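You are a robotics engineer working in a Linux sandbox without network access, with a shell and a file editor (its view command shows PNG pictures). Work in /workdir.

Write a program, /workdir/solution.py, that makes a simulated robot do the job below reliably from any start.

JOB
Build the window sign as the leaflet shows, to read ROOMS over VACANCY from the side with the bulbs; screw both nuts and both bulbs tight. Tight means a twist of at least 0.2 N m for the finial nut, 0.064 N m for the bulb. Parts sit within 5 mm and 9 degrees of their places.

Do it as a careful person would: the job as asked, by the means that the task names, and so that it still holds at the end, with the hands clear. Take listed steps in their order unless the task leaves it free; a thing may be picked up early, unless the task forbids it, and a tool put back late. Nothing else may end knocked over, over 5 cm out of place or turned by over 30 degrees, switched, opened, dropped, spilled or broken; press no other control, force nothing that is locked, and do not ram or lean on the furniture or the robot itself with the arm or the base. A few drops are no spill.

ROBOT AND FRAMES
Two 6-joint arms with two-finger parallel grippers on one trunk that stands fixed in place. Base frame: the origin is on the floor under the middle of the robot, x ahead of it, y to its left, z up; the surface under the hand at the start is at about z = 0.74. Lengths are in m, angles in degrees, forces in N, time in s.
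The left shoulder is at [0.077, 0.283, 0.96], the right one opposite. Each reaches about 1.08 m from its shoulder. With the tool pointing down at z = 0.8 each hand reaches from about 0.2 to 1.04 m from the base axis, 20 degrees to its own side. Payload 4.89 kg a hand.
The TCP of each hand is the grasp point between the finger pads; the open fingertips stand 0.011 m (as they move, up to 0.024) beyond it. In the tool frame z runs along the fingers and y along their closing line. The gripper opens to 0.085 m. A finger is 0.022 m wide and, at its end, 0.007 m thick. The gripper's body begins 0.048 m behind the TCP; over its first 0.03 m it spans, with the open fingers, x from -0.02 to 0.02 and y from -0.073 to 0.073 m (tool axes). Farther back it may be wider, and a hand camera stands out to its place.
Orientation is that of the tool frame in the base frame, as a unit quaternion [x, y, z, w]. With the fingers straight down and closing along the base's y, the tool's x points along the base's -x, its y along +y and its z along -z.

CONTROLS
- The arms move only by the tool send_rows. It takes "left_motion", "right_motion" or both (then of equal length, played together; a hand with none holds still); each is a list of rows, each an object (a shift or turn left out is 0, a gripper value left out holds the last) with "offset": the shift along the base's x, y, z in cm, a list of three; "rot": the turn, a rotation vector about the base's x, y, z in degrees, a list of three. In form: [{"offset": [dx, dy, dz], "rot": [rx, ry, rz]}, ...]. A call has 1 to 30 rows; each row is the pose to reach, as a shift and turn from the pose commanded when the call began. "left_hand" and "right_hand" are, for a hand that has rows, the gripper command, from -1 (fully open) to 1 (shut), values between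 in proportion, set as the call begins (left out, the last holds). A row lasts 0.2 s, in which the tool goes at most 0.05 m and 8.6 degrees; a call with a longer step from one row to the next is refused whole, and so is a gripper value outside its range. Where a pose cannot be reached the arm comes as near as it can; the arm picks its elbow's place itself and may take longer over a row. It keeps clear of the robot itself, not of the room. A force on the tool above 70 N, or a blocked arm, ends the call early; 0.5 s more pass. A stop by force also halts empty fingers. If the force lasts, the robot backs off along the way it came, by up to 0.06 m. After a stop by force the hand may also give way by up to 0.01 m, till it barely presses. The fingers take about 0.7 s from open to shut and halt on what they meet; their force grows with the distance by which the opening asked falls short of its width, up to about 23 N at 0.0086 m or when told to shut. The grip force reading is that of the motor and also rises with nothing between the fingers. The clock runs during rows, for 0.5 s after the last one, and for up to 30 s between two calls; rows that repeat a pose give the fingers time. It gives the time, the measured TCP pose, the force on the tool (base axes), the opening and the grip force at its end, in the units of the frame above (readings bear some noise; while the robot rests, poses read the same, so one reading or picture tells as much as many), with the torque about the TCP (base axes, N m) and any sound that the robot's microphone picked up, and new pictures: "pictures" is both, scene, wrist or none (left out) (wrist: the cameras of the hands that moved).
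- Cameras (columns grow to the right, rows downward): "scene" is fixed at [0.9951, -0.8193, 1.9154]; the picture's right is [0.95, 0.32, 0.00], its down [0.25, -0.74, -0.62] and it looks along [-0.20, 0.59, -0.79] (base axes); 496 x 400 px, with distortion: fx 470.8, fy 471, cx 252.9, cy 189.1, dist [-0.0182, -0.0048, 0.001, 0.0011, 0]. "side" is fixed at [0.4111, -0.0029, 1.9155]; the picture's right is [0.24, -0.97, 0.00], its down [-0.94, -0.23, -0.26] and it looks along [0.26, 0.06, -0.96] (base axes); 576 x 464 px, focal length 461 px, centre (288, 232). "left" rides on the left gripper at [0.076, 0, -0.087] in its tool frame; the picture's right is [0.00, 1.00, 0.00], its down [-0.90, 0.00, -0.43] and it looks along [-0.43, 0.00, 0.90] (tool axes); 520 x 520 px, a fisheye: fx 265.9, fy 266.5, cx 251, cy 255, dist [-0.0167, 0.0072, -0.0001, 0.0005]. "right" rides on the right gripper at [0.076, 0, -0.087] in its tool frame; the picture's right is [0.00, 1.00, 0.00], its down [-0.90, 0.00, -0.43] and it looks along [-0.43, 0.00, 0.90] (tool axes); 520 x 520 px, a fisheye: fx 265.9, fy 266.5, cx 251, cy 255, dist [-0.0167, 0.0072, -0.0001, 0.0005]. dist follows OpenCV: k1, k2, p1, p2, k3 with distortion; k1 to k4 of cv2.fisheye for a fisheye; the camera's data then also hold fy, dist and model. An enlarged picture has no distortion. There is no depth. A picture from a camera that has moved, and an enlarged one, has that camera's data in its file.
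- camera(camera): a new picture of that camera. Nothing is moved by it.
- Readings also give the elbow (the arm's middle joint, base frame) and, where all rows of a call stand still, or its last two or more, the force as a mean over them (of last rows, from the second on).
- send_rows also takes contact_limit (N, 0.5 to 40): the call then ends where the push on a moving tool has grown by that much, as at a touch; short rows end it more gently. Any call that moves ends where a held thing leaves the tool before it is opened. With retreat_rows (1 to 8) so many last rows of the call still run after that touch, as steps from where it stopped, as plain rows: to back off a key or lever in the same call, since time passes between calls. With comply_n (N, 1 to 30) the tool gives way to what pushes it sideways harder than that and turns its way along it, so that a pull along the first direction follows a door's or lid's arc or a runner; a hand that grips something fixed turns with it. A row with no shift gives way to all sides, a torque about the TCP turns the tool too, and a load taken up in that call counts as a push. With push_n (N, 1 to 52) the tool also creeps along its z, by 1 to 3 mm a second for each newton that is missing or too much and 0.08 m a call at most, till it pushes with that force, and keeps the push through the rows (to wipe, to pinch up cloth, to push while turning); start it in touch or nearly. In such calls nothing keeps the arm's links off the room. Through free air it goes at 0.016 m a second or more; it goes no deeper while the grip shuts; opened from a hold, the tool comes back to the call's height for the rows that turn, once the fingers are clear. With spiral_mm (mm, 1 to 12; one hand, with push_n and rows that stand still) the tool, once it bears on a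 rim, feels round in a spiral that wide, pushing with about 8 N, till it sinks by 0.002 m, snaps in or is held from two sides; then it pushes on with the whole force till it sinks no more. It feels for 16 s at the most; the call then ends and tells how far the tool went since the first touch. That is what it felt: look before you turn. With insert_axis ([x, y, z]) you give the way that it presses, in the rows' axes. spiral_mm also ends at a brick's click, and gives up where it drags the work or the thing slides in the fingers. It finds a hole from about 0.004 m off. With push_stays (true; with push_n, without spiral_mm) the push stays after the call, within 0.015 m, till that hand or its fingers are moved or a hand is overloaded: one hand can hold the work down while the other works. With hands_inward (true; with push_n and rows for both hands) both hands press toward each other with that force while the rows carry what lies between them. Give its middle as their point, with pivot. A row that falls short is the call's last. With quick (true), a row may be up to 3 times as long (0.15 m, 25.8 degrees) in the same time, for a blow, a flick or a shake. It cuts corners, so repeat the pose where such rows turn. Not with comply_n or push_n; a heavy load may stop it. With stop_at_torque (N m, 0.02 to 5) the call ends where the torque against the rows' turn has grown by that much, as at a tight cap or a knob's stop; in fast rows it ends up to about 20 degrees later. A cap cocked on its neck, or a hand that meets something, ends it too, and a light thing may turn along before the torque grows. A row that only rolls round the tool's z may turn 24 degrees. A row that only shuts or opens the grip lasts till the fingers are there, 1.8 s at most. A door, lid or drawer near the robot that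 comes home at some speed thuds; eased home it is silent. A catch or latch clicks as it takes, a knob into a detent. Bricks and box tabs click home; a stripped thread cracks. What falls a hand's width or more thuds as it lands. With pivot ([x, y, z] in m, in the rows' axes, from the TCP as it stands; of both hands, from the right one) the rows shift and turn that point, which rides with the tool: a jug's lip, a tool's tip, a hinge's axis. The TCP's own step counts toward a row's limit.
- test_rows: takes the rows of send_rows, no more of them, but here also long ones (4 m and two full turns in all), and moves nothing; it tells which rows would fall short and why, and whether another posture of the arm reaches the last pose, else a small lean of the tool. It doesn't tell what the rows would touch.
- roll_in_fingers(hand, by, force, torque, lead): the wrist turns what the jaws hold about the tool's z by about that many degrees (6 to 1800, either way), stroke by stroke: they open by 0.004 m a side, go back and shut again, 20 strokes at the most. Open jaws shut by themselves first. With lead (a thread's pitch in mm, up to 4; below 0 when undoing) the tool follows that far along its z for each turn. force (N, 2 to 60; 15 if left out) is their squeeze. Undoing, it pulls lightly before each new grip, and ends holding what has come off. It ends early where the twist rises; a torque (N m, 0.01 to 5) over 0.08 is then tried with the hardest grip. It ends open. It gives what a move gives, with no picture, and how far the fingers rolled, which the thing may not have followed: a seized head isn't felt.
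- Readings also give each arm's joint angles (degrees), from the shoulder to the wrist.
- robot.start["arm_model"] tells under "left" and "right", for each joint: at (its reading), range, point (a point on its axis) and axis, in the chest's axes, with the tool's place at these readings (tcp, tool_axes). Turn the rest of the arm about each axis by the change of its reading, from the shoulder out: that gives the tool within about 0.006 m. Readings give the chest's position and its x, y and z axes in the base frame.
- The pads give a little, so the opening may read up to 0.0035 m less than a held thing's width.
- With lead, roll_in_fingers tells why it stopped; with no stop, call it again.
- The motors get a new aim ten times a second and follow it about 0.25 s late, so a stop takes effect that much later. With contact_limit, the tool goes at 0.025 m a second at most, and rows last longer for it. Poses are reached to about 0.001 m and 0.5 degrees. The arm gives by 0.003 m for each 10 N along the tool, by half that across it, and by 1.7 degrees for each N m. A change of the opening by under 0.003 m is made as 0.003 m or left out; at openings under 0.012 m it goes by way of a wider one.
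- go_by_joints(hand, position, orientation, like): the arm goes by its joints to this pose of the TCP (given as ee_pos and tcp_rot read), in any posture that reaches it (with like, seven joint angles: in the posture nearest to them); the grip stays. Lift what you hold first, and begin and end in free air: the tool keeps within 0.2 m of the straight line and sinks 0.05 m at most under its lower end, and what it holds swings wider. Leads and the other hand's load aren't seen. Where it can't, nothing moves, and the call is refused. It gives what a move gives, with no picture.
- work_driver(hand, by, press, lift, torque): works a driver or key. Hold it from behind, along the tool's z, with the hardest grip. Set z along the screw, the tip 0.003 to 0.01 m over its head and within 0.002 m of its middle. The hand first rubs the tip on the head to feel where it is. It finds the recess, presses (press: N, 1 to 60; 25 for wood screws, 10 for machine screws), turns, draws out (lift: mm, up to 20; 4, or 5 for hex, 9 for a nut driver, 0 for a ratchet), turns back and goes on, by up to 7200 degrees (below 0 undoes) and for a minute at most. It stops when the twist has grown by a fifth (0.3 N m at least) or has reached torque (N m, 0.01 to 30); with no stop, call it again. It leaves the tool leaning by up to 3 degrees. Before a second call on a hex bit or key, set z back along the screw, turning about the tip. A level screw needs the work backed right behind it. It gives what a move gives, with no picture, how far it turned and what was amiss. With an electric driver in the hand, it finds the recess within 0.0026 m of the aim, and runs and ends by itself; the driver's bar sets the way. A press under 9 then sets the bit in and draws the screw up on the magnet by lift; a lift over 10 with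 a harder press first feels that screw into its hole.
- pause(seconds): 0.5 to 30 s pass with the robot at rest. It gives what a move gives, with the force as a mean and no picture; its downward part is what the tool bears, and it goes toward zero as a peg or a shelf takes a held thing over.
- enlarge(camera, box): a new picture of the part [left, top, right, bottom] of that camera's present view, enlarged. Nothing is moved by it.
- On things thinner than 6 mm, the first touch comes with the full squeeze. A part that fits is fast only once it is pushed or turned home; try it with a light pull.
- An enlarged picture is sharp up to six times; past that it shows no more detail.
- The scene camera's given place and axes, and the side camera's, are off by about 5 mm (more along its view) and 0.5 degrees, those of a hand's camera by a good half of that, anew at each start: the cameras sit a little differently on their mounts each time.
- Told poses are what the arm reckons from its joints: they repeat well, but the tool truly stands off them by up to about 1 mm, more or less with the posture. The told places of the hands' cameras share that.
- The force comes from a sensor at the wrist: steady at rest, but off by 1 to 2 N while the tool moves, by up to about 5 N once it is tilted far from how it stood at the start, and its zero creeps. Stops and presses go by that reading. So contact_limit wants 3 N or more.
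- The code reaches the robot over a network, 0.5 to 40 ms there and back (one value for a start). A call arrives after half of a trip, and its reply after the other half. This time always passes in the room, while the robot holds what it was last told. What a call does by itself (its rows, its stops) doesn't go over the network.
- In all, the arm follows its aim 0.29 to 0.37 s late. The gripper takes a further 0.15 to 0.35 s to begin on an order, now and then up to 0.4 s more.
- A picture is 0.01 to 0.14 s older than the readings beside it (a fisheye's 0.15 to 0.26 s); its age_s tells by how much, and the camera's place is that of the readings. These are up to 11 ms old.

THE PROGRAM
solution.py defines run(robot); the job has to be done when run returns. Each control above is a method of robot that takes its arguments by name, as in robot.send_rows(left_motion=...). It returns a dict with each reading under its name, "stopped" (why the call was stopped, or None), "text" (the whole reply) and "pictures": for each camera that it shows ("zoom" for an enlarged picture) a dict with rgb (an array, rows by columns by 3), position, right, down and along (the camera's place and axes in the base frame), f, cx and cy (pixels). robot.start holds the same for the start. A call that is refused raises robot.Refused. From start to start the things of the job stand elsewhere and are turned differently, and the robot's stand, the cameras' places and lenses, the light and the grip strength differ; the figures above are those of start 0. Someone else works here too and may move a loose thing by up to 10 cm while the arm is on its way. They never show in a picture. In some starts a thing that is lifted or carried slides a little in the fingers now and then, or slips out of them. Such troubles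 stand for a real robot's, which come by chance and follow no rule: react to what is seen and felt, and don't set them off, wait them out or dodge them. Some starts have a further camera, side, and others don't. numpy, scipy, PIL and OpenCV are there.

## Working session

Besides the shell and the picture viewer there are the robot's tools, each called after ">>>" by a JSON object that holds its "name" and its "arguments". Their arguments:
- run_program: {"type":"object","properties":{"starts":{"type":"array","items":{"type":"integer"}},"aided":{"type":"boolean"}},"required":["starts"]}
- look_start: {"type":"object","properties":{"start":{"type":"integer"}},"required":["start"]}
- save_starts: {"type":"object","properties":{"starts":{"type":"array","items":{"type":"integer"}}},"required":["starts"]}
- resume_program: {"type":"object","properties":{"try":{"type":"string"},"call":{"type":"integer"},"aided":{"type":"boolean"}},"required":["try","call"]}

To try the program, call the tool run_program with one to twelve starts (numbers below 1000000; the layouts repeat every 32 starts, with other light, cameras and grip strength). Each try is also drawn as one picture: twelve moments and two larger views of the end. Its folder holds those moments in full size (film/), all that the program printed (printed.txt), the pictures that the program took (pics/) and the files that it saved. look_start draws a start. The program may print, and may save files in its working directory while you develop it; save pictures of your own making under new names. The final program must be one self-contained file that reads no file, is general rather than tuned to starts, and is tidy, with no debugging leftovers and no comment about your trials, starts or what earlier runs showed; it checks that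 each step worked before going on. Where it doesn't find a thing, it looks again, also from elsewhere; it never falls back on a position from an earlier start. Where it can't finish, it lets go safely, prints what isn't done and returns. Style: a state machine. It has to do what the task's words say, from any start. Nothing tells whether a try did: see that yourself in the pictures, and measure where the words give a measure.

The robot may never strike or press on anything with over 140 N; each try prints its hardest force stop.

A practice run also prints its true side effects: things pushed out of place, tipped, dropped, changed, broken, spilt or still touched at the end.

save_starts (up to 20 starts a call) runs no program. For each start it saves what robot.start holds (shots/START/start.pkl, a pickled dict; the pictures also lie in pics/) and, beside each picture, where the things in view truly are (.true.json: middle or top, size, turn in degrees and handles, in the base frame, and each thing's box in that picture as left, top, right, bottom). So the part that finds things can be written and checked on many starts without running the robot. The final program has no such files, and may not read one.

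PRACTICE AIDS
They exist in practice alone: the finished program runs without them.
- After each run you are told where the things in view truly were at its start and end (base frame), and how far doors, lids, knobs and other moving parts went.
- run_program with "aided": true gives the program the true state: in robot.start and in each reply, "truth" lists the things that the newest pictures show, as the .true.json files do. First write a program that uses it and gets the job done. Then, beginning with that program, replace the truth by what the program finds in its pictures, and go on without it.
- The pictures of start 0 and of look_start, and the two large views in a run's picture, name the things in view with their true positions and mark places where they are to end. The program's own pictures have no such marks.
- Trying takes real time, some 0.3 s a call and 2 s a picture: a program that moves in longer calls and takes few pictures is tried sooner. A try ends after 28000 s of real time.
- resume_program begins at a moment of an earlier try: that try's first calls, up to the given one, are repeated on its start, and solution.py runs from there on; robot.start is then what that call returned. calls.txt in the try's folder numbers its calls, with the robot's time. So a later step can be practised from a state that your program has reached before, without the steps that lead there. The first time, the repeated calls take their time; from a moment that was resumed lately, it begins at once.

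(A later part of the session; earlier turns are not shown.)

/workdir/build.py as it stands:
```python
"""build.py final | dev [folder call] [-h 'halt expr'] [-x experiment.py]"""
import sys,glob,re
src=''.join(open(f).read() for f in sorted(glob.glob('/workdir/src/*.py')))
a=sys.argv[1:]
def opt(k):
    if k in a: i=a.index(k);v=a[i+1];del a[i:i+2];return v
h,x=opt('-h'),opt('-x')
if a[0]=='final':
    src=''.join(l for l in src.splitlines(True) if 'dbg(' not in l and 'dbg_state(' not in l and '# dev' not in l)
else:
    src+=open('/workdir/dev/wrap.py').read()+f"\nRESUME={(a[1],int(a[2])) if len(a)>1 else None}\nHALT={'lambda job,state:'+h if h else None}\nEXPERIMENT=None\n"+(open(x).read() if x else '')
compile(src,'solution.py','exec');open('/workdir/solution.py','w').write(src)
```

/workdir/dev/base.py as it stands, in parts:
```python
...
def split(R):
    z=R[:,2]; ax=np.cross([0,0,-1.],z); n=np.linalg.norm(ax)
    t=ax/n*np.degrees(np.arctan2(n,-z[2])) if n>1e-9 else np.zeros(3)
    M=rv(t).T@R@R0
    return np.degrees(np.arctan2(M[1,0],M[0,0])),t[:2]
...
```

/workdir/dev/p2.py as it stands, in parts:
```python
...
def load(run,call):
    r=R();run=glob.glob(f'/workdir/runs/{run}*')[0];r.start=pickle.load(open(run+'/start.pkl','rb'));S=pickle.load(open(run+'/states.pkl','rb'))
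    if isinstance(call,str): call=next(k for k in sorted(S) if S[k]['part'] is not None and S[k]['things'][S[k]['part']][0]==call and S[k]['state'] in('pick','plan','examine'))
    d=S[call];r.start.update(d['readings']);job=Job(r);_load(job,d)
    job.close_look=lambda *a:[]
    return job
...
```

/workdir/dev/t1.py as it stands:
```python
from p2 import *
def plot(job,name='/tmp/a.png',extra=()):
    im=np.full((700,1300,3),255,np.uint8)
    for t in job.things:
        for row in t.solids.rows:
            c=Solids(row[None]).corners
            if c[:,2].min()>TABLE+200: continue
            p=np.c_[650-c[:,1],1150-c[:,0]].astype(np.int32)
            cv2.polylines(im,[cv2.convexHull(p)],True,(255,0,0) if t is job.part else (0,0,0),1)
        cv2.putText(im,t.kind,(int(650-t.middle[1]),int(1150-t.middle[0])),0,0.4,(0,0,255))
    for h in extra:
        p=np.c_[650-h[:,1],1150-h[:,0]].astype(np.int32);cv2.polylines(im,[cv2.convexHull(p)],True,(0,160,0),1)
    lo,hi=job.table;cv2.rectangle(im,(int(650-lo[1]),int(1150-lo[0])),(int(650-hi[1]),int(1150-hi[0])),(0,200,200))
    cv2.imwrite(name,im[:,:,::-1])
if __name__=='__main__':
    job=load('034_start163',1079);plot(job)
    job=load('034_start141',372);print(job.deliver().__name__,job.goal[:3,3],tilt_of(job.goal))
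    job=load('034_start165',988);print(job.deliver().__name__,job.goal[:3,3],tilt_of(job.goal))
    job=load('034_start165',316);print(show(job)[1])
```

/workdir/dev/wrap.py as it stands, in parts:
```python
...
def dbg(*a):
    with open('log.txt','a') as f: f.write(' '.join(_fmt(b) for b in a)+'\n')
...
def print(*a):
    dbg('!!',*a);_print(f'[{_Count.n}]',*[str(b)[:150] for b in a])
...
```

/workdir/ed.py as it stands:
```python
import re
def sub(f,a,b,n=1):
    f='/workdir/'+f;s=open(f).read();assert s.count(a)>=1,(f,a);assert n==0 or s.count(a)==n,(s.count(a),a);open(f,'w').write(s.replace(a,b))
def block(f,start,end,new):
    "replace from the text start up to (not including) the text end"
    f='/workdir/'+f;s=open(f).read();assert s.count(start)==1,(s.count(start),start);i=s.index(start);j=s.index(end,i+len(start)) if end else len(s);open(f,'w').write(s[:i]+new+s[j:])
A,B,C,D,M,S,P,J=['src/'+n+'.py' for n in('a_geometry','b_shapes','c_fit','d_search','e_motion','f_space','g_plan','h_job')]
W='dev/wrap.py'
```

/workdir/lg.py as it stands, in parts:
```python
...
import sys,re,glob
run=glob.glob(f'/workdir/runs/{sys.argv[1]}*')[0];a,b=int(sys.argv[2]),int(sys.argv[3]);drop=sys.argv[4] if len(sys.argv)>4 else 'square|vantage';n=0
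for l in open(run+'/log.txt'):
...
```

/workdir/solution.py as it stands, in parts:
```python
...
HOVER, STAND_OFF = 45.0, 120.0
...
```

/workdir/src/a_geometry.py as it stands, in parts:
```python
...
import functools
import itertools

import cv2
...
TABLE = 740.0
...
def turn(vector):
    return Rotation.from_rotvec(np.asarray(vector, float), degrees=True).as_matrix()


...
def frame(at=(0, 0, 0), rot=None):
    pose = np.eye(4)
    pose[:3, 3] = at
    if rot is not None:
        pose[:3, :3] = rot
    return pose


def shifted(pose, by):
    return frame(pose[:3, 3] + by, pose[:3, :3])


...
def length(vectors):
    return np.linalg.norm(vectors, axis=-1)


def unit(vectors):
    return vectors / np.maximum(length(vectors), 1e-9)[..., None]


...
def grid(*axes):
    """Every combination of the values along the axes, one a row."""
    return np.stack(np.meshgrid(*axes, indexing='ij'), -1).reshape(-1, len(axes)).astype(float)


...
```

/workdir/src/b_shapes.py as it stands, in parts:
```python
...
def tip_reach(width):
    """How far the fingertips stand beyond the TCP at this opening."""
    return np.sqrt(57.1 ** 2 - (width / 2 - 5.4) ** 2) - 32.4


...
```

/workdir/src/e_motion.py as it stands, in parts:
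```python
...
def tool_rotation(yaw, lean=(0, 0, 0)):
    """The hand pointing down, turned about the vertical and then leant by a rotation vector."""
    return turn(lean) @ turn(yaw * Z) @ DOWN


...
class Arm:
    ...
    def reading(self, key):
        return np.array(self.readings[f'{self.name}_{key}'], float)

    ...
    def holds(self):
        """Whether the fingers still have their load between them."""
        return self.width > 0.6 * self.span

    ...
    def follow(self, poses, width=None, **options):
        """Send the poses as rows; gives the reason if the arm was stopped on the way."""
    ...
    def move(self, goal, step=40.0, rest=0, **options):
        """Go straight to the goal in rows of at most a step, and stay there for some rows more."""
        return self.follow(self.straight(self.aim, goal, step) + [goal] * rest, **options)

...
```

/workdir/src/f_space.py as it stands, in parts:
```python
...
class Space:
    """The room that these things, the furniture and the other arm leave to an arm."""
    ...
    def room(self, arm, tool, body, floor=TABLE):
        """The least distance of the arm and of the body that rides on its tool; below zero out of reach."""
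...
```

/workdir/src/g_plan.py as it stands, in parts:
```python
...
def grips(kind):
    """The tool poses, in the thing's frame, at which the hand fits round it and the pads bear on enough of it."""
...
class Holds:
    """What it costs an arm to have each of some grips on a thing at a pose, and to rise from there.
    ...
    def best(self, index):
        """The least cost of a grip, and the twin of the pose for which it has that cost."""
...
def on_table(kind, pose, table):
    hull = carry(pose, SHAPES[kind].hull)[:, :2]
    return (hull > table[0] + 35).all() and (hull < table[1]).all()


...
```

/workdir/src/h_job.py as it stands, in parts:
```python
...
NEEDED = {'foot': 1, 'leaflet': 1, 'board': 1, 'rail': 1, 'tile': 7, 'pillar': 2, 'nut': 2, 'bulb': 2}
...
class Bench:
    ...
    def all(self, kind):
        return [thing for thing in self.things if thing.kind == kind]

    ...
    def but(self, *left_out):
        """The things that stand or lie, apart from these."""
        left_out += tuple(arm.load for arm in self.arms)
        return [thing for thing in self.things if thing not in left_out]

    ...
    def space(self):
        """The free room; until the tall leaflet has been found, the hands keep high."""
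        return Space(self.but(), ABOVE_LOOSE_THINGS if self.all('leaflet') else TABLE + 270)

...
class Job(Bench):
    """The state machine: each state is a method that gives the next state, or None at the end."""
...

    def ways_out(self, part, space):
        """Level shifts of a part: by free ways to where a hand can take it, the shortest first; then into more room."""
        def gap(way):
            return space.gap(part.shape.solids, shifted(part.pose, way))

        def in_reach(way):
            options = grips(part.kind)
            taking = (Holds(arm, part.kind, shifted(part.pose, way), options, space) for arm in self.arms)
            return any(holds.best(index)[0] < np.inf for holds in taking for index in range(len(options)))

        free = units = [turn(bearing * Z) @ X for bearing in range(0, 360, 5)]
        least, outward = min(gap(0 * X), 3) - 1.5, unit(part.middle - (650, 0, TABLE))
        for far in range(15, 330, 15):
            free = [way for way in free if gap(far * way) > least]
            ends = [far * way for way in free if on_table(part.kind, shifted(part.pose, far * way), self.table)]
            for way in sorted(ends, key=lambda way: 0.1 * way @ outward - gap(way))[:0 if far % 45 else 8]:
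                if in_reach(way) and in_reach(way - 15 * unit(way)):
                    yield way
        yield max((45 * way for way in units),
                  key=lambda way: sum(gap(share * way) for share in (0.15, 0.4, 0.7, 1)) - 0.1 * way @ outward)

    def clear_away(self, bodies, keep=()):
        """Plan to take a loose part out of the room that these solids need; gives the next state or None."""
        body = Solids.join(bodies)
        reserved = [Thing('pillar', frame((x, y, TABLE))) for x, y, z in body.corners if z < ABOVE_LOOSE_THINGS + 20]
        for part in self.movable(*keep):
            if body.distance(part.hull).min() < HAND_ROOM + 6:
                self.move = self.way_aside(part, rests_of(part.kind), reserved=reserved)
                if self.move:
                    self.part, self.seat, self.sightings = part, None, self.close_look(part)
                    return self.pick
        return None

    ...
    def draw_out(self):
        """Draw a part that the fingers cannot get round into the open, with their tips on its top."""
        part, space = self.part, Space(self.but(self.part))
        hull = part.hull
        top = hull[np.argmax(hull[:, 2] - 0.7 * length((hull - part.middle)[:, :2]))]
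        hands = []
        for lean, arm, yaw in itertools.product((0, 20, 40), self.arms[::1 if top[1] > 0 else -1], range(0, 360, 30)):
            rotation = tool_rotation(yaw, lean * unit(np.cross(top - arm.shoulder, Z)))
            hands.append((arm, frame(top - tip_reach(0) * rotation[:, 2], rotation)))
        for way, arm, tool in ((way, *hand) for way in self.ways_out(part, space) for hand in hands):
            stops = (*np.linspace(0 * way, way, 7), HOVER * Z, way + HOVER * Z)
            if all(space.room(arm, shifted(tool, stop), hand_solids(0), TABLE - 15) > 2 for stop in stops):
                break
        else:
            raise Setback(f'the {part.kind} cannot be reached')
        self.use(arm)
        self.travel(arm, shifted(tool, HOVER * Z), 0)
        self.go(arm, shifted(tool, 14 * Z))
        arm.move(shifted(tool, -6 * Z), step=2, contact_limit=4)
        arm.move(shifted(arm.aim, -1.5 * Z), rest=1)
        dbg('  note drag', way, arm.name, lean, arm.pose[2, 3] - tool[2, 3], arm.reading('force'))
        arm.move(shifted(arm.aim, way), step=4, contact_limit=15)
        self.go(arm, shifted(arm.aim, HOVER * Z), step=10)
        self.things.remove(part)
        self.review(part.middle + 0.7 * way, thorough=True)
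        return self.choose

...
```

```bash
cd /workdir/dev && cat > t2.py <<'EOF'
from t1 import *
job=load('034_start163',1079);part=job.part;space=Space(job.but(part))
def gap(way): return space.gap(part.shape.solids, shifted(part.pose, way))
print(gap(0*X),job.table)
free=list(range(0,360,5));least=min(gap(0*X),3)-1.5
for far in range(15,330,15):
    free=[b for b in free if gap(far*turn(b*Z)@X)>least]
    r=[]
    for b in free[:0 if far%45 else 20]:
        o=grips('board');H=[Holds(a,'board',shifted(part.pose,far*turn(b*Z)@X),o,space) for a in job.arms]
        r.append((b,round(gap(far*turn(b*Z)@X)),[round(min(h.best(i)[0] for i in range(len(o))),0) for h in H]))
    print(far,free,r)
print([(g.width,g.cost) for g in grips('board') if g.width>10][:40])
EOF
python t2.py | cut -c1-400; grep -n "'board'" -A8 ../src/b_shapes.py | head -40
```

```text
4.9206696886810875 (array([ 472., -746.]), array([1156.,  566.]))
15 [0, 5, 10, 15, 20, 25, 30, 35, 40, 45, 50, 55, 60, 65, 70, 75, 80, 85, 90, 95, 255, 260, 265, 270, 275, 280, 285, 290, 295, 300, 305, 310, 315, 320, 325, 330, 335, 340, 345, 350, 355] []
30 [60, 65, 70, 75, 80, 85, 90, 260, 265, 270, 275, 280, 285, 290, 295, 300, 305] []
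45 [75, 80, 85, 275, 280, 285, 290, 295] [(75, 4, [inf, inf]), (80, 8, [inf, inf]), (85, 5, [inf, inf]), (275, 4, [inf, inf]), (280, 7, [inf, inf]), (285, 9, [inf, inf]), (290, 5, [inf, np.float64(30.0)]), (295, 2, [inf, inf])]
60 [80, 85, 285] []
75 [85, 285] []
90 [85] [(85, 5, [inf, inf])]
105 [85] []
120 [] []
135 [] []
150 [] []
165 [] []
180 [] []
195 [] []
210 [] []
225 [] []
240 [] []
255 [] []
270 [] []
285 [] []
300 [] []
315 [] []
[(73.0, 60), (73.0, 61), (73.0, 64), (73.0, 70), (73.0, 60), (73.0, 61), (73.0, 64), (73.0, 70), (73.0, 60), (73.0, 61), (73.0, 64), (73.0, 70), (73.0, 60), (73.0, 61), (73.0, 64), (73.0, 70), (73.0, 80), (73.0, 60), (73.0, 61), (73.0, 64), (73.0, 70), (73.0, 80), (73.0, 60), (73.0, 61), (73.0, 64), (73.0, 70), (73.0, 80), (73.0, 60), (73.0, 61), (73.0, 64), (73.0, 70), (73.0, 80), (73.0, 60), (73
225:          'pillar': pillar_shape(), 'rail': rail_shape(), 'board': board_shape(), 'leaflet': leaflet_shape(),
226-          'rack': block_shape(104.5, 25, [(x, 23, 7.5) for x in (-76, -25.3, 25.3, 76)]),
227-          'stand': block_shape(99.7, 25, [(0, 91.9, 5.5)]), 'holder': block_shape(54.8, 20, holes=(-30, 30))}
228-
229-
230-def tip_reach(width):
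231-    """How far the fingertips stand beyond the TCP at this opening."""
232-    return np.sqrt(57.1 ** 2 - (width / 2 - 5.4) ** 2) - 32.4
233-
```

```bash
cd /workdir && cat > /tmp/e4.py <<'EOF'
from ed import *
block(J,'''    def ways_out(self, part, space):''','''    def clear_away(self, bodies, keep=()):''','''    def ways_out(self, part, space):
        """Level paths on which a part can slide to where a hand can take it, shortest first; then one to more room."""
        def gap(shift):
            return space.gap(part.shape.solids, shifted(part.pose, shift))

        def in_reach(shift):
            pose, options = shifted(part.pose, shift), grips(part.kind)
            taking = (Holds(arm, part.kind, pose, options, space) for arm in self.arms)
            return any(holds.best(index)[0] < np.inf for holds in taking for index in range(len(options)))

        steps, least = sorted(grid((-5, 0, 5), (-5, 0, 5), [0]), key=length), min(gap(0 * X), 3) - 1.5
        paths, seen = collections.deque([[0 * X]]), set()
        while paths and len(paths[0]) < 70:
            path = paths.popleft()
            end = path[-1]
            if (length(end) > 35 and not (end % 15).any() and on_table(part.kind, shifted(part.pose, end), self.table)
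                    and all(in_reach(end + 1.2 * step) for step in steps[:5])):
                yield path
            for cell in {tuple(end + step) for step in steps} - seen:
                seen.add(cell)
                if gap(cell) > least:
                    paths.append(path + [np.array(cell)])
        outward = unit(part.middle - (650, 0, TABLE))
        straight = (np.linspace(0 * X, turn(bearing * Z) @ (45, 0, 0), 10) for bearing in range(0, 360, 15))
        yield max(straight, key=lambda path: sum(map(gap, path[::3])) - 0.1 * path[-1] @ outward)

''')
sub(J,'''        for way, arm, tool in ((way, *hand) for way in self.ways_out(part, space) for hand in hands):
            stops = (*np.linspace(0 * way, way, 7), HOVER * Z, way + HOVER * Z)
''','''        for path, arm, tool in ((path, *hand) for path in self.ways_out(part, space) for hand in hands):
            stops = (HOVER * Z, path[-1] + HOVER * Z, *path[::-3])
''')
sub(J,'''        dbg('  note drag', way, arm.name, lean, arm.pose[2, 3] - tool[2, 3], arm.reading('force'))
        arm.move(shifted(arm.aim, way), step=4, contact_limit=15)
''','''        dbg('  note drag', path[-1], len(path), arm.name, arm.pose[2, 3] - tool[2, 3], arm.reading('force'))
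        arm.follow([shifted(arm.aim, shift) for shift in path], contact_limit=10)
''')
sub(J,'''part.middle + 0.7 * way, thorough''','''part.middle + 0.7 * path[-1], thorough''')
EOF
python /tmp/e4.py; cd dev; cat > t2.py <<'EOF'
from t1 import *
for r,c in (('034_start163',1079),('034_start163',1041),('034_start163',1111),('034_start165',529)):
    job=load(r,c);t=time.time()
    ws=job.ways_out(job.part,Space(job.but(job.part)));w=next(ws);print(len(w),np.array(w)[::4,:2].astype(int).tolist(),w[-1],time.time()-t)
EOF
python t2.py | cut -c1-400
```

```text
52 [[0, 0], [0, -20], [5, -40], [15, -60], [20, -80], [20, -100], [20, -120], [20, -140], [20, -160], [15, -180], [20, -200], [25, -220], [15, -240]] [  30. -255.    0.] 3.473517417907715
37 [[0, 0], [0, -20], [5, -40], [0, -60], [5, -80], [20, -100], [0, -120], [20, -140], [5, -160], [-15, -180]] [ -15. -180.    0.] 0.8536224365234375
10 [[0, 0], [-5, 19], [-10, 38]] [-11.65  43.47   0.  ] 0.5568668842315674
7 [[0, 0], [20, 20]] [30. 30.  0.] 1.2455785274505615
```

```bash
cd /workdir && cat > /tmp/e5.py <<'EOF'
from ed import *
block(J,'''        steps, least = sorted(grid((-5, 0, 5)''','''        outward = unit(part.middle''','''        steps, least = sorted(grid((-5, 0, 5), (-5, 0, 5), [0]), key=length), min(gap(0 * X), 0) - 1
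        paths, seen = [(0.0, [(0, 0, 0)])], set()
        while paths and paths[0][0] < 900:
            cost, path = heapq.heappop(paths)
            end = np.array(path[-1])
            if (length(end) > 35 and not (end % 15).any() and on_table(part.kind, shifted(part.pose, end), self.table)
                    and all(in_reach(end + 1.2 * step) for step in steps[:5])):
                yield np.array(path)
            for cell in {tuple(end + step) for step in steps} - seen:
                seen.add(cell)
                if (room := gap(cell) - least) > 0:
                    heapq.heappush(paths, (cost + length(cell - end) * (1 + 12 / (room + 1)), path + [cell]))
''')
sub(A,'import itertools\n','import heapq\nimport itertools\n')
EOF
python /tmp/e5.py; head -20 src/a_geometry.py; cd dev; python t2.py | cut -c1-400
```

```text
"""Build the ROOMS / VACANCY window sign in the order of its leaflet.

Lengths are in millimetres and angles in degrees; poses are 4 x 4 matrices in the base frame.
Every thing is located by fitting a model of its edges to pictures of the hand cameras.
"""
import collections
import functools
import heapq
import itertools

import cv2
import numpy as np
from scipy import ndimage
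from scipy.spatial import cKDTree
from scipy.spatial.distance import cdist
from scipy.spatial.transform import Rotation

TABLE = 740.0
X, Y, Z = np.eye(3)

52 [[0, 0], [0, -20], [10, -40], [15, -60], [15, -80], [20, -100], [20, -120], [20, -140], [20, -160], [20, -180], [20, -200], [20, -220], [20, -240]] [  30. -255.    0.] 4.793228626251221
37 [[0, 0], [15, -20], [15, -40], [15, -60], [15, -80], [15, -100], [15, -120], [15, -140], [5, -160], [-15, -180]] [ -15. -180.    0.] 1.0243988037109375
49 [[0, 0], [5, -20], [5, -40], [5, -60], [5, -80], [5, -100], [5, -120], [5, -140], [5, -160], [5, -180], [5, -200], [5, -220], [15, -240]] [  15. -240.    0.] 1.5985019207000732
10 [[0, 0], [20, 0], [40, 0]] [45.  0.  0.] 1.2912707328796387
```

```bash
cd /workdir && cat > /tmp/e6.py <<'EOF'
from ed import *
block(J,'''    def ways_out(self, part, space):''','''    def clear_away(self, bodies, keep=()):''','''    def ways_out(self, part, space):
        """Level paths on which a part can slide to where a hand can take it, the shortest and widest first."""
        def in_reach(shift):
            pose, options = shifted(part.pose, shift), grips(part.kind)
            taking = (Holds(arm, part.kind, pose, options, space) for arm in self.arms)
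            return (on_table(part.kind, pose, self.table)
                    and any(holds.best(index)[0] < np.inf for holds in taking for index in range(len(options))))

        steps, body = sorted(grid((-5, 0, 5), (-5, 0, 5), [0]), key=length), part.shape.solids
        paths, seen, least = [(0.0, [(0, 0, 0)])], set(), min(space.gap(body, part.pose), 0) - 1
        while paths and paths[0][0] < 900:
            cost, path = heapq.heappop(paths)
            end = np.array(path[-1])
            if length(end) > 35 and not (end % 15).any() and all(in_reach(end + 1.2 * step) for step in steps[:5]):
                yield np.array(path)
            for cell in {tuple(end + step) for step in steps} - seen:
                seen.add(cell)
                room = space.gap(body, shifted(part.pose, cell)) - least
                if room > 0:
                    heapq.heappush(paths, (cost + length(cell - end) * (1 + 12 / (room + 1)), path + [cell]))

''')
block(J,'''        hands = []
''','''            stops = (HOVER * Z''','''        straight = (np.linspace(0 * X, turn(bearing * Z) @ (45, 0, 0), 10) for bearing in range(0, 360, 15))
        roomiest = max(straight, key=lambda path: -0.1 * path[-1] @ unit(top - (650, 0, TABLE)) + sum(
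            space.gap(part.shape.solids, shifted(part.pose, shift)) for shift in path[::3]))
        paths, arms = [*itertools.islice(self.ways_out(part, space), 12), roomiest], self.arms[::-1 if top[1] < 0 else 1]
        for path, lean, arm, yaw in itertools.product(paths, (0, 20, 40), arms, range(0, 360, 30)):
            rotation = tool_rotation(yaw, lean * unit(np.cross(top - arm.shoulder, Z)))
            tool = frame(top - tip_reach(0) * rotation[:, 2], rotation)
''')
EOF
python /tmp/e6.py; grep -n "def draw_out" -A28 src/h_job.py; awk 'length>120 && !/dbg/ {print FILENAME": "FNR}' src/*.py; grep -n "^@10[0-9][0-9].*\(choose\|examine\)" runs/034_start163/log.txt | head -3; grep "^@88[0-9]" runs/034_start171/log.txt; grep "^@7[35]" runs/034_start161/log.txt
```

```text
604:    def draw_out(self):
605-        """Draw a part that the fingers cannot get round into the open, with their tips on its top."""
606-        part, space = self.part, Space(self.but(self.part))
607-        hull = part.hull
608-        top = hull[np.argmax(hull[:, 2] - 0.7 * length((hull - part.middle)[:, :2]))]
609-        straight = (np.linspace(0 * X, turn(bearing * Z) @ (45, 0, 0), 10) for bearing in range(0, 360, 15))
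610-        roomiest = max(straight, key=lambda path: -0.1 * path[-1] @ unit(top - (650, 0, TABLE)) + sum(
611-            space.gap(part.shape.solids, shifted(part.pose, shift)) for shift in path[::3]))
612-        paths, arms = [*itertools.islice(self.ways_out(part, space), 12), roomiest], self.arms[::-1 if top[1] < 0 else 1]
613-        for path, lean, arm, yaw in itertools.product(paths, (0, 20, 40), arms, range(0, 360, 30)):
614-            rotation = tool_rotation(yaw, lean * unit(np.cross(top - arm.shoulder, Z)))
615-            tool = frame(top - tip_reach(0) * rotation[:, 2], rotation)
616-            stops = (HOVER * Z, path[-1] + HOVER * Z, *path[::-3])
617-            if all(space.room(arm, shifted(tool, stop), hand_solids(0), TABLE - 15) > 2 for stop in stops):
618-                break
619-        else:
620-            raise Setback(f'the {part.kind} cannot be reached')
621-        self.use(arm)
622-        self.travel(arm, shifted(tool, HOVER * Z), 0)
623-        self.go(arm, shifted(tool, 14 * Z))
624-        arm.move(shifted(tool, -6 * Z), step=2, contact_limit=4)
625-        arm.move(shifted(arm.aim, -1.5 * Z), rest=1)
626-        dbg('  note drag', path[-1], len(path), arm.name, arm.pose[2, 3] - tool[2, 3], arm.reading('force'))
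627-        arm.follow([shifted(arm.aim, shift) for shift in path], contact_limit=10)
628-        self.go(arm, shifted(arm.aim, HOVER * Z), step=10)
629-        self.things.remove(part)
630-        self.review(part.middle + 0.7 * path[-1], thorough=True)
631-        return self.choose
632-
src/h_job.py: 612
728:@1035 p352 t2289 r1838 choose board 
729:@1035 p352 t2289 r1838 examine board 
743:@1066 p361 t2393 r1883 choose board 
@881 p290 t1674 r1178 deliver board 
@881 p290 t1674 r1178 approach board 
@884 p290 t1681 r1181 recover board 
@730 p247 t1366 r999 deliver board 
@730 p247 t1366 r999 approach board 
@733 p247 t1373 r1003 recover board 
@750 p254 t1437 r1079 choose board 
@750 p254 t1437 r1079 examine board 
@756 p257 t1470 r1094 plan board 
@756 p257 t1470 r1094 pick board 
```

```bash
cd /workdir && python - <<'EOF'
from ed import *
sub(J,'''        paths, arms = [*itertools.islice(self.ways_out(part, space), 12), roomiest], self.arms[::-1 if top[1] < 0 else 1]
''','''        paths = [*itertools.islice(self.ways_out(part, space), 12), roomiest]
        arms = sorted(self.arms, key=lambda arm: -arm.side * top[1])
''')
EOF
cp dev/drop.py dev/dropb.py && cat >> dev/dropb.py <<'EOF'
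SEED=5;KINDS={'rail':(1,1),'board':(3,3)}
for _k in ('tile','nut','bulb'): NEEDED.pop(_k)
_steps=leaflet_steps
def leaflet_steps():
    st=_steps()
    for step in st:
        for s in step: s.done=s.kind in('tile','nut','bulb')
    return st
def check_tiles(self):
    self.checked=True;return self.choose
Job.check_tiles=check_tiles
EOF
python build.py dev -h "_Count.n>900" -x dev/dropb.py
```

```text
(no output)
```

>>> {"name": "run_program", "arguments": {"starts": [168,163,171,161,166,172], "aided": true}}

```text
start 168: the program ran to its end; ended at 2585 s after 894 calls; force stops 0; side effects: sign rail was dropped, not set down; sign board was dropped, not set down; picture: runs/035_start168/film.png
truly, at the start (base frame, m): sign foot middle [0.808, -0.136, 0.803], turned -91.0 degrees; letter v tile middle [0.604, -0.077, 0.772], turned -118.0 degrees; letter a tile middle [0.679, 0.303, 0.772], turned -75.0 degrees; letter c tile middle [0.689, 0.194, 0.772], turned -10.0 degrees; letter a tile middle [0.865, 0.294, 0.772], turned -79.0 degrees; letter n tile middle [0.535, 0.307, 0.772], turned -7.0 degrees; letter c tile middle [0.896, 0.193, 0.772], turned 67.0 degrees; letter y tile middle [0.662, 0.409, 0.772], turned 16.0 degrees; top rail middle [0.539, -0.123, 0.75], turned -93.0 degrees; rooms board middle [0.94, -0.5, 0.786], turned -106.0 degrees; pillar middle [0.598, -0.161, 0.773], turned -177.0 degrees; pillar middle [0.596, -0.359, 0.773], turned 115.0 degrees; finial nut middle [0.655, -0.629, 0.754], turned 47.0 degrees; bulb middle [0.694, -0.322, 0.752], turned -38.0 degrees; finial nut middle [0.518, -0.359, 0.754], turned -6.0 degrees; bulb middle [0.823, -0.453, 0.752], turned -147.0 degrees
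truly, at the end (base frame, m): sign foot middle [0.808, -0.136, 0.803], turned -91.0 degrees; letter v tile middle [0.604, -0.077, 0.772], turned -118.0 degrees; letter a tile middle [0.679, 0.303, 0.772], turned -75.0 degrees; letter c tile middle [0.689, 0.194, 0.772], turned -10.0 degrees; letter a tile middle [0.865, 0.294, 0.772], turned -79.0 degrees; letter n tile middle [0.535, 0.307, 0.772], turned -7.0 degrees; letter c tile middle [0.896, 0.193, 0.772], turned 67.0 degrees; letter y tile middle [0.662, 0.409, 0.772], turned 16.0 degrees; top rail middle [0.828, -0.136, 0.844], turned -91.0 degrees; rooms board middle [0.828, -0.136, 0.883], turned -91.0 degrees; pillar middle [0.833, 0.045, 0.801], turned -171.0 degrees; pillar middle [0.824, -0.319, 0.801], turned 80.0 degrees; finial nut middle [0.655, -0.629, 0.754], turned 47.0 degrees; bulb middle [0.694, -0.322, 0.752], turned -38.0 degrees; finial nut middle [0.518, -0.359, 0.754], turned -6.0 degrees; bulb middle [0.802, -0.459, 0.752], turned -160.0 degrees
[140] approach: dropped (injected)
[198] approach: dropped (injected)
[234] approach: dropped (injected)
[684] pick: stopped in row 3 (right hand): the held thing left the tool; the commanded pose is now the measured one
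[698] hand_over: the board has left the fingers
[825] approach: dropped (injected)
[894] The sign is built.
real 2501 calls 894 pics 288

start 163: the program ran to its end; ended at 3235 s after 906 calls; force stops 0; side effects: sign board is still touched; picture: runs/035_start163/film.png
truly, at the start (base frame, m): sign foot middle [0.793, -0.078, 0.803], turned -94.0 degrees; letter v tile middle [0.842, 0.404, 0.772], turned 125.0 degrees; letter a tile middle [0.69, 0.193, 0.772], turned -9.0 degrees; letter c tile middle [0.683, 0.24, 0.772], turned 157.0 degrees; letter a tile middle [0.963, 0.069, 0.772], turned -135.0 degrees; letter n tile middle [0.86, 0.317, 0.772], turned -90.0 degrees; letter c tile middle [0.899, 0.105, 0.772], turned 112.0 degrees; letter y tile middle [0.699, 0.354, 0.772], turned 164.0 degrees; top rail middle [0.541, -0.17, 0.75], turned 90.0 degrees; rooms board middle [0.821, -0.422, 0.786], turned -96.0 degrees; pillar middle [0.904, -0.37, 0.773], turned 158.0 degrees; pillar middle [0.609, -0.392, 0.773], turned -25.0 degrees; finial nut middle [0.659, -0.147, 0.754], turned -66.0 degrees; bulb middle [0.625, -0.212, 0.752], turned 106.0 degrees; finial nut middle [0.667, -0.01, 0.754], turned -58.0 degrees; bulb middle [0.716, -0.384, 0.752], turned -175.0 degrees
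truly, at the end (base frame, m): sign foot middle [0.793, -0.078, 0.803], turned -94.0 degrees; letter v tile middle [0.842, 0.404, 0.772], turned 125.0 degrees; letter a tile middle [0.69, 0.193, 0.772], turned -9.0 degrees; letter c tile middle [0.683, 0.24, 0.772], turned 157.0 degrees; letter a tile middle [0.963, 0.069, 0.772], turned -135.0 degrees; letter n tile middle [0.86, 0.317, 0.772], turned -90.0 degrees; letter c tile middle [0.899, 0.105, 0.772], turned 112.0 degrees; letter y tile middle [0.699, 0.354, 0.772], turned 164.0 degrees; top rail middle [0.813, -0.081, 0.844], turned 86.0 degrees; rooms board middle [0.648, 0.046, 0.996], turned 0.0 degrees; pillar middle [0.828, 0.102, 0.801], turned 102.0 degrees; pillar middle [0.799, -0.261, 0.801], turned 11.0 degrees; finial nut middle [0.604, -0.14, 0.754], turned -49.0 degrees; bulb middle [0.625, -0.195, 0.752], turned 72.0 degrees; finial nut middle [0.643, 0.008, 0.754], turned -55.0 degrees; bulb middle [0.716, -0.384, 0.752], turned -175.0 degrees
[138] approach: dropped (injected)
[197] approach: dropped (injected)
[282] pick: the board is not where it was
[304] examine: the board is not where it was
[332] examine: the board is not where it was
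[360] examine: the board is not where it was
[445] examine: the board is not where it was
[523] examine: the board is not where it was
[551] examine: the board is not where it was
[587] pick: the fingers missed the board
[610] pick: the fingers missed the board
[815] approach: dropped (injected)
[906] halted
real 3267 calls 906 pics 324

start 171: the program ran to its end; ended at 1755 s after 771 calls; force stops 0; side effects: sign board was dropped, not set down; sign rail was dropped, not set down; picture: runs/035_start171/film.png
truly, at the start (base frame, m): sign foot middle [0.837, 0.026, 0.803], turned -87.0 degrees; letter v tile middle [0.913, 0.295, 0.772], turned -11.0 degrees; letter a tile middle [0.737, 0.063, 0.772], turned 97.0 degrees; letter c tile middle [0.601, 0.407, 0.772], turned -170.0 degrees; letter a tile middle [0.583, 0.349, 0.772], turned 118.0 degrees; letter n tile middle [0.736, 0.241, 0.772], turned 118.0 degrees; letter c tile middle [0.952, -0.083, 0.772], turned -177.0 degrees; letter y tile middle [0.917, 0.407, 0.772], turned -140.0 degrees; top rail middle [0.649, -0.051, 0.75], turned -94.0 degrees; rooms board middle [0.866, -0.323, 0.786], turned -91.0 degrees; pillar middle [0.956, -0.229, 0.773], turned -156.0 degrees; pillar middle [0.572, -0.277, 0.773], turned 13.0 degrees; finial nut middle [0.672, -0.328, 0.754], turned 141.0 degrees; bulb middle [0.79, -0.397, 0.752], turned -28.0 degrees; finial nut middle [0.563, -0.158, 0.754], turned 45.0 degrees; bulb middle [0.683, -0.452, 0.752], turned -130.0 degrees
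truly, at the end (base frame, m): sign foot middle [0.837, 0.026, 0.803], turned -87.0 degrees; letter v tile middle [0.913, 0.295, 0.772], turned -11.0 degrees; letter a tile middle [0.738, 0.097, 0.747], turned 96.0 degrees; letter c tile middle [0.601, 0.407, 0.772], turned -170.0 degrees; letter a tile middle [0.583, 0.349, 0.772], turned 118.0 degrees; letter n tile middle [0.736, 0.241, 0.772], turned 118.0 degrees; letter c tile middle [0.952, -0.083, 0.772], turned -177.0 degrees; letter y tile middle [0.917, 0.407, 0.772], turned -140.0 degrees; top rail middle [0.856, 0.027, 0.844], turned -87.0 degrees; rooms board middle [0.857, 0.027, 0.883], turned -88.0 degrees; pillar middle [0.865, -0.154, 0.801], turned -119.0 degrees; pillar middle [0.849, 0.209, 0.801], turned 27.0 degrees; finial nut middle [0.672, -0.328, 0.754], turned 141.0 degrees; bulb middle [0.79, -0.397, 0.752], turned -28.0 degrees; finial nut middle [0.563, -0.158, 0.754], turned 45.0 degrees; bulb middle [0.683, -0.452, 0.752], turned -130.0 degrees
[139] approach: dropped (injected)
[204] approach: dropped (injected)
[304] approach: dropped (injected)
[338] pick: stopped in row 3 (left hand): the held thing left the tool; the commanded pose is now the measured one
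[390] approach: dropped (injected)
[663] pick: stopped in row 1 (left hand): the held thing left the tool; the commanded pose is now the measured one
[771] The sign is built.
real 1845 calls 771 pics 244

start 161: the program ran to its end; ended at 1504 s after 516 calls; force stops 0; side effects: none; picture: runs/035_start161/film.png
truly, at the start (base frame, m): sign foot middle [0.735, 0.077, 0.803], turned -89.0 degrees; letter v tile middle [0.858, 0.446, 0.772], turned 94.0 degrees; letter a tile middle [0.912, 0.205, 0.772], turned -165.0 degrees; letter c tile middle [0.763, 0.54, 0.772], turned -171.0 degrees; letter a tile middle [0.686, 0.373, 0.772], turned -175.0 degrees; letter n tile middle [0.555, 0.302, 0.772], turned -110.0 degrees; letter c tile middle [0.506, 0.093, 0.772], turned -66.0 degrees; letter y tile middle [0.913, 0.481, 0.772], turned -78.0 degrees; top rail middle [0.603, 0.013, 0.75], turned -80.0 degrees; rooms board middle [0.885, -0.224, 0.786], turned -116.0 degrees; pillar middle [0.533, -0.344, 0.773], turned -147.0 degrees; pillar middle [0.702, -0.229, 0.773], turned -152.0 degrees; finial nut middle [0.537, -0.22, 0.754], turned 28.0 degrees; bulb middle [0.86, -0.412, 0.752], turned 91.0 degrees; finial nut middle [0.58, -0.295, 0.754], turned -173.0 degrees; bulb middle [0.789, -0.313, 0.752], turned 41.0 degrees
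truly, at the end (base frame, m): sign foot middle [0.735, 0.077, 0.803], turned -89.0 degrees; letter v tile middle [0.858, 0.446, 0.772], turned 94.0 degrees; letter a tile middle [0.912, 0.205, 0.772], turned -165.0 degrees; letter c tile middle [0.763, 0.54, 0.772], turned -171.0 degrees; letter a tile middle [0.686, 0.373, 0.772], turned -175.0 degrees; letter n tile middle [0.555, 0.302, 0.772], turned -110.0 degrees; letter c tile middle [0.506, 0.093, 0.772], turned -66.0 degrees; letter y tile middle [0.913, 0.481, 0.772], turned -78.0 degrees; top rail middle [0.755, 0.077, 0.844], turned -89.0 degrees; rooms board middle [0.638, 0.115, 0.762], turned -42.0 degrees; pillar middle [0.76, -0.105, 0.801], turned -101.0 degrees; pillar middle [0.751, 0.259, 0.801], turned 133.0 degrees; finial nut middle [0.537, -0.22, 0.754], turned 28.0 degrees; bulb middle [0.86, -0.412, 0.752], turned 91.0 degrees; finial nut middle [0.58, -0.295, 0.754], turned -173.0 degrees; bulb middle [0.789, -0.313, 0.752], turned 41.0 degrees
[139] approach: dropped (injected)
[218] approach: dropped (injected)
[306] approach: dropped (injected)
[515] Stopping: not found: board
[516] Not done: board
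real 1834 calls 516 pics 185

start 166: the program ran to its end; ended at 1109 s after 359 calls; force stops 0; side effects: none; picture: runs/035_start166/film.png
truly, at the start (base frame, m): sign foot middle [0.839, -0.058, 0.803], turned -93.0 degrees; letter v tile middle [0.727, 0.167, 0.772], turned 22.0 degrees; letter a tile middle [0.738, 0.043, 0.772], turned 127.0 degrees; letter c tile middle [0.596, 0.342, 0.772], turned 46.0 degrees; letter a tile middle [0.719, 0.443, 0.772], turned -120.0 degrees; letter n tile middle [0.747, 0.329, 0.772], turned 129.0 degrees; letter c tile middle [0.677, 0.045, 0.772], turned -85.0 degrees; letter y tile middle [0.582, 0.459, 0.772], turned 163.0 degrees; top rail middle [0.601, -0.09, 0.75], turned -91.0 degrees; rooms board middle [0.869, -0.43, 0.786], turned -86.0 degrees; pillar middle [0.668, -0.194, 0.773], turned -41.0 degrees; pillar middle [0.581, -0.385, 0.773], turned -116.0 degrees; finial nut middle [0.708, -0.313, 0.754], turned -136.0 degrees; bulb middle [0.615, -0.523, 0.752], turned -69.0 degrees; finial nut middle [1.041, -0.315, 0.754], turned -55.0 degrees; bulb middle [0.656, -0.38, 0.752], turned -153.0 degrees
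truly, at the end (base frame, m): sign foot middle [0.839, -0.058, 0.803], turned -93.0 degrees; letter v tile middle [0.738, 0.167, 0.772], turned 24.0 degrees; letter a tile middle [0.738, 0.043, 0.772], turned 127.0 degrees; letter c tile middle [0.596, 0.342, 0.772], turned 46.0 degrees; letter a tile middle [0.719, 0.443, 0.772], turned -120.0 degrees; letter n tile middle [0.747, 0.329, 0.772], turned 129.0 degrees; letter c tile middle [0.639, 0.038, 0.747], turned -88.0 degrees; letter y tile middle [0.582, 0.459, 0.772], turned 163.0 degrees; top rail middle [0.689, 0.038, 0.759], turned -86.0 degrees; rooms board middle [0.869, -0.43, 0.786], turned -86.0 degrees; pillar middle [0.869, 0.123, 0.801], turned -26.0 degrees; pillar middle [0.851, -0.24, 0.801], turned -74.0 degrees; finial nut middle [0.708, -0.313, 0.754], turned -136.0 degrees; bulb middle [0.615, -0.523, 0.752], turned -69.0 degrees; finial nut middle [1.041, -0.315, 0.754], turned -55.0 degrees; bulb middle [0.656, -0.38, 0.752], turned -153.0 degrees
[136] approach: dropped (injected)
[358] Stopping: not found: rail
[359] Not done: rail, board
real 1766 calls 359 pics 134

start 172: the program ran to its end; ended at 3199 s after 901 calls; force stops 0; side effects: none; picture: runs/035_start172/film.png
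truly, at the start (base frame, m): sign foot middle [0.797, 0.004, 0.803], turned -93.0 degrees; letter v tile middle [1.011, 0.288, 0.772], turned -14.0 degrees; letter a tile middle [0.668, 0.21, 0.772], turned 47.0 degrees; letter c tile middle [0.903, 0.457, 0.772], turned -132.0 degrees; letter a tile middle [0.756, 0.409, 0.772], turned -28.0 degrees; letter n tile middle [0.772, 0.561, 0.772], turned -59.0 degrees; letter c tile middle [0.952, 0.265, 0.772], turned -68.0 degrees; letter y tile middle [0.906, 0.17, 0.772], turned 32.0 degrees; top rail middle [0.585, 0.027, 0.75], turned -90.0 degrees; rooms board middle [0.925, -0.348, 0.786], turned -95.0 degrees; pillar middle [0.85, -0.315, 0.773], turned 146.0 degrees; pillar middle [0.9, -0.201, 0.773], turned 96.0 degrees; finial nut middle [0.694, -0.015, 0.754], turned 86.0 degrees; bulb middle [0.715, -0.284, 0.752], turned -126.0 degrees; finial nut middle [0.796, -0.321, 0.754], turned -106.0 degrees; bulb middle [0.628, -0.018, 0.752], turned -174.0 degrees
truly, at the end (base frame, m): sign foot middle [0.799, 0.003, 0.803], turned -92.0 degrees; letter v tile middle [1.011, 0.288, 0.772], turned -14.0 degrees; letter a tile middle [0.668, 0.21, 0.772], turned 47.0 degrees; letter c tile middle [0.903, 0.457, 0.772], turned -132.0 degrees; letter a tile middle [0.756, 0.409, 0.772], turned -28.0 degrees; letter n tile middle [0.772, 0.561, 0.772], turned -59.0 degrees; letter c tile middle [0.952, 0.265, 0.772], turned -68.0 degrees; letter y tile middle [0.906, 0.17, 0.772], turned 32.0 degrees; top rail middle [0.787, -0.103, 0.785], turned -93.0 degrees; rooms board middle [0.925, -0.348, 0.786], turned -95.0 degrees; pillar middle [0.812, -0.179, 0.801], turned 137.0 degrees; pillar middle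 [0.826, 0.184, 0.801], turned 58.0 degrees; finial nut middle [0.694, -0.015, 0.754], turned 86.0 degrees; bulb middle [0.715, -0.284, 0.752], turned -126.0 degrees; finial nut middle [0.796, -0.321, 0.754], turned -106.0 degrees; bulb middle [0.628, -0.018, 0.752], turned -174.0 degrees
[207] insert: the pillar does not go into its seat
[275] approach: dropped (injected)
[311] pick: the rail is not where it was
[332] pick: the fingers missed the rail
[352] pick: the fingers missed the rail
[383] pick: the rail is not where it was
[687] pick: the fingers missed the rail
[810] examine: the rail is not where it was
[851] pick: the rail is not where it was
[901] halted
real 4069 calls 901 pics 320
```

```bash
cd /workdir; cat > st.py <<'EOF'
# st.py RUN a b : terse story
import sys,re,glob
run=glob.glob(f'/workdir/runs/{sys.argv[1]}*')[0];a,b=int(sys.argv[2]),int(sys.argv[3]);n=0
R=lambda l:re.sub(r'(-?\d+)\.\d+',lambda m:m.group(0) if m.group(1) in('0','-0') else m.group(1),l)
for l in open(run+'/log.txt'):
    w=l.split()
    if l[0]=='@': n=int(w[0][1:]);continue
    if a<=n<=b and w[0] in('TRUE','!!','note','found','refit','plan','shut','SOUND')+tuple(sys.argv[4:]):
        if w[0]=='found' and float(re.findall(r'\] (\d\.\d+)',l)[0])<0.5: continue
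        print(n,R(l.strip())[:140])
EOF
python st.py 035_start168 234 700 | grep -v "^[0-9]* refit" | head -70
```

```text
234 found board [897 -340 744] [69 68 68] 0.88 T[0.5 -0.7 -3] -91/86
234 found board [896 -340 747] [68 65 70] 0.89 T[-0.3 -0.8 -0.9] -91/86
257 note plan B None 85
257 note drag [-0 -45 0] 10 right -4 [-0.3 -0.1 4]
257 found board [896 -385 743] [69 67 68] 0.88 T[-0.1 -1 -0.7] -92/90
257 found board [896 -385 743] [70 67 67] 0.89 T[-0.3 -1 -0.2] -92/90
287 note plan B None 90
287 note drag [0 45 0] 10 right 0.41 [-0.1 -0.7 4]
287 found board [896 -341 743] [70 68 68] 0.88 T[-0.5 -1 -0.1] -92/90
287 found board [896 -341 743] [69 67 68] 0.92 T[-0.8 -1 -0.8] -92/90
317 note plan B None 89
317 note drag [-0 -45 0] 10 right 0.30 [-0.5 0.1 3]
317 found board [896 -385 743] [70 68 68] 0.87 T[-0.6 -0.8 -0] -92/90
317 found board [896 -385 743] [70 68 68] 0.85 T[-0.7 -0.6 -0.2] -92/90
346 note plan B None 90
346 note drag [0 45 0] 10 right 0.22 [-1 -0.3 3]
346 found board [896 -341 743] [70 68 68] 0.87 T[-0.1 -0.6 -0.1] -92/90
346 found board [896 -341 743] [69 68 67] 0.75 T[-0.4 -0.4 -0.7] -92/90
376 note plan B None 90
376 note drag [-0 -45 0] 10 right 0.32 [-0.4 0.6 3]
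376 found board [897 -385 743] [69 68 68] 0.87 T[0.1 -0.9 -0] -91/90
376 found board [896 -385 743] [69 68 68] 0.88 T[-0.4 -0.4 -0.2] -91/90
405 note plan B None 90
405 note drag [0 45 0] 10 right 0.72 [-0.2 -0.1 3]
405 found board [896 -342 745] [68 69 65] 0.90 T[-0.2 -0.4 1] -92/90
405 found board [897 -342 744] [72 70 67] 0.87 T[0.2 -0.8 0] -92/90
435 note plan B None 90
435 note drag [-0 -45 0] 10 right -0.02 [-0.5 -0.4 3]
435 found board [898 -386 743] [69 68 68] 0.88 T[0.2 -1 -0.8] -91/90
435 found board [897 -386 743] [70 68 68] 0.86 T[-0.4 -1 -0.2] -91/90
465 note plan B None 90
465 note drag [0 45 0] 10 right 0.49 [1 0.4 3]
465 found board [897 -342 743] [68 67 68] 0.90 T[-0 -1 -0.4] -91/90
465 found board [897 -342 746] [63 61 71] 0.83 T[-0.4 -1 2] -91/90
495 note plan B None 83
495 note drag [-0 -45 0] 10 right -0.90 [-1 0.1 3]
495 found board [898 -387 742] [69 68 68] 0.88 T[0 -1 -1] -91/90
495 found board [897 -386 743] [69 68 68] 0.87 T[-0.8 -0.9 -0.2] -91/90
525 note plan B None 90
525 note drag [0 45 0] 10 right 0.16 [-1 -0.1 3]
525 found board [897 -343 743] [68 67 69] 0.94 T[-0.2 -1 -0.8] -91/90
525 found board [897 -343 742] [69 68 68] 0.93 T[-0.4 -1 -1] -91/90
555 note plan B None 89
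555 note drag [-0 -45 0] 10 right 0.46 [-0.7 0.5 3]
555 found board [898 -388 743] [69 68 68] 0.86 T[0.3 -1 -0.1] -91/90
555 found board [898 -388 743] [69 68 68] 0.89 T[0.1 -1 -0.1] -91/90
585 note plan B None 90
585 note drag [0 45 0] 10 right 0.14 [-0.6 -0.3 3]
585 found board [897 -344 745] [68 69 66] 0.93 T[-0.1 -0.5 1] -91/90
585 found board [897 -345 743] [69 68 68] 0.94 T[-0 -1 -1] -91/90
615 note plan B None 89
615 note drag [-30 -90 0] 22 right 0.89 [-0.8 -0.3 3]
615 TRUE 621 rooms board [881 -434 744] -100 90
615 TRUE 622 bulb [802 -459 752] -160 93
615 found bulb [804 -467 752] [90 17 16] 0.89 T[2 -8 0.6] -160/93
615 found board [871 -432 743] [76 56 56] 0.91 T[-0.3 -1 -0.1] -106/90
615 found board [871 -432 742] [76 57 56] 0.83 T[-0.6 -1 -1] -106/90
646 note plan B None 90
646 note drag [-30 -120 0] 25 right 1 [-0.3 0.1 3]
646 TRUE 652 rooms board [857 -525 744] -107 90
646 found board [842 -550 743] [76 56 56] 0.95 T[0.1 -0.9 -0] -107/90
646 found board [841 -550 742] [76 57 56] 0.85 T[-0.1 -0.8 -1] -107/90
678 note plan B (right,73,False) 90
678 shut 74 [0.4 0.5 0.3] 39
678 !! pick: stopped in row 3 (right hand): the held thing left the tool; the commanded pose is now the measured one
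696 !! hand_over: the board has left the fingers
```

```bash
cd /workdir && for d in runs/0{1,2,3}*; do if [ -f $d/log.txt ] && ! grep -q injected $d/log.txt && ! grep -q "_rng" $d/solution.py; then n=$(grep -c "^@" $d/log.txt); s=$(awk '/^@/{k=$5" "$6} /^!!.*(left the tool|left the fingers)/{printf "[%s] ", k}' $d/log.txt); g=$(grep -c "  glance" $d/log.txt); [ $n -gt 100 ] && echo "$(basename $d) states=$n glances=$g $s"; fi; done
```

```text
018_start32 states=130 glances=0 
019_start33 states=124 glances=0 
019_start35 states=142 glances=0 
024_start34 states=137 glances=3 
024_start35 states=123 glances=1 [approach tile] 
024_start36 states=131 glances=0 
024_start37 states=137 glances=0 
024_start38 states=131 glances=0 
024_start39 states=143 glances=0 
030_start104 states=141 glances=2 
030_start105 states=131 glances=0 
030_start106 states=165 glances=0 
030_start107 states=148 glances=0 [pick nut] 
030_start108 states=148 glances=0 
030_start109 states=143 glances=0 
030_start96 states=133 glances=1 
030_start97 states=131 glances=0 
031_start130 states=137 glances=0 
031_start131 states=158 glances=2 
031_start132 states=140 glances=1 [approach pillar] 
031_start133 states=142 glances=0 
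031_start134 states=131 glances=0 
031_start135 states=184 glances=1 [pick pillar] [approach pillar] [approach pillar] 
031_start142 states=168 glances=1 
031_start143 states=157 glances=0 
```

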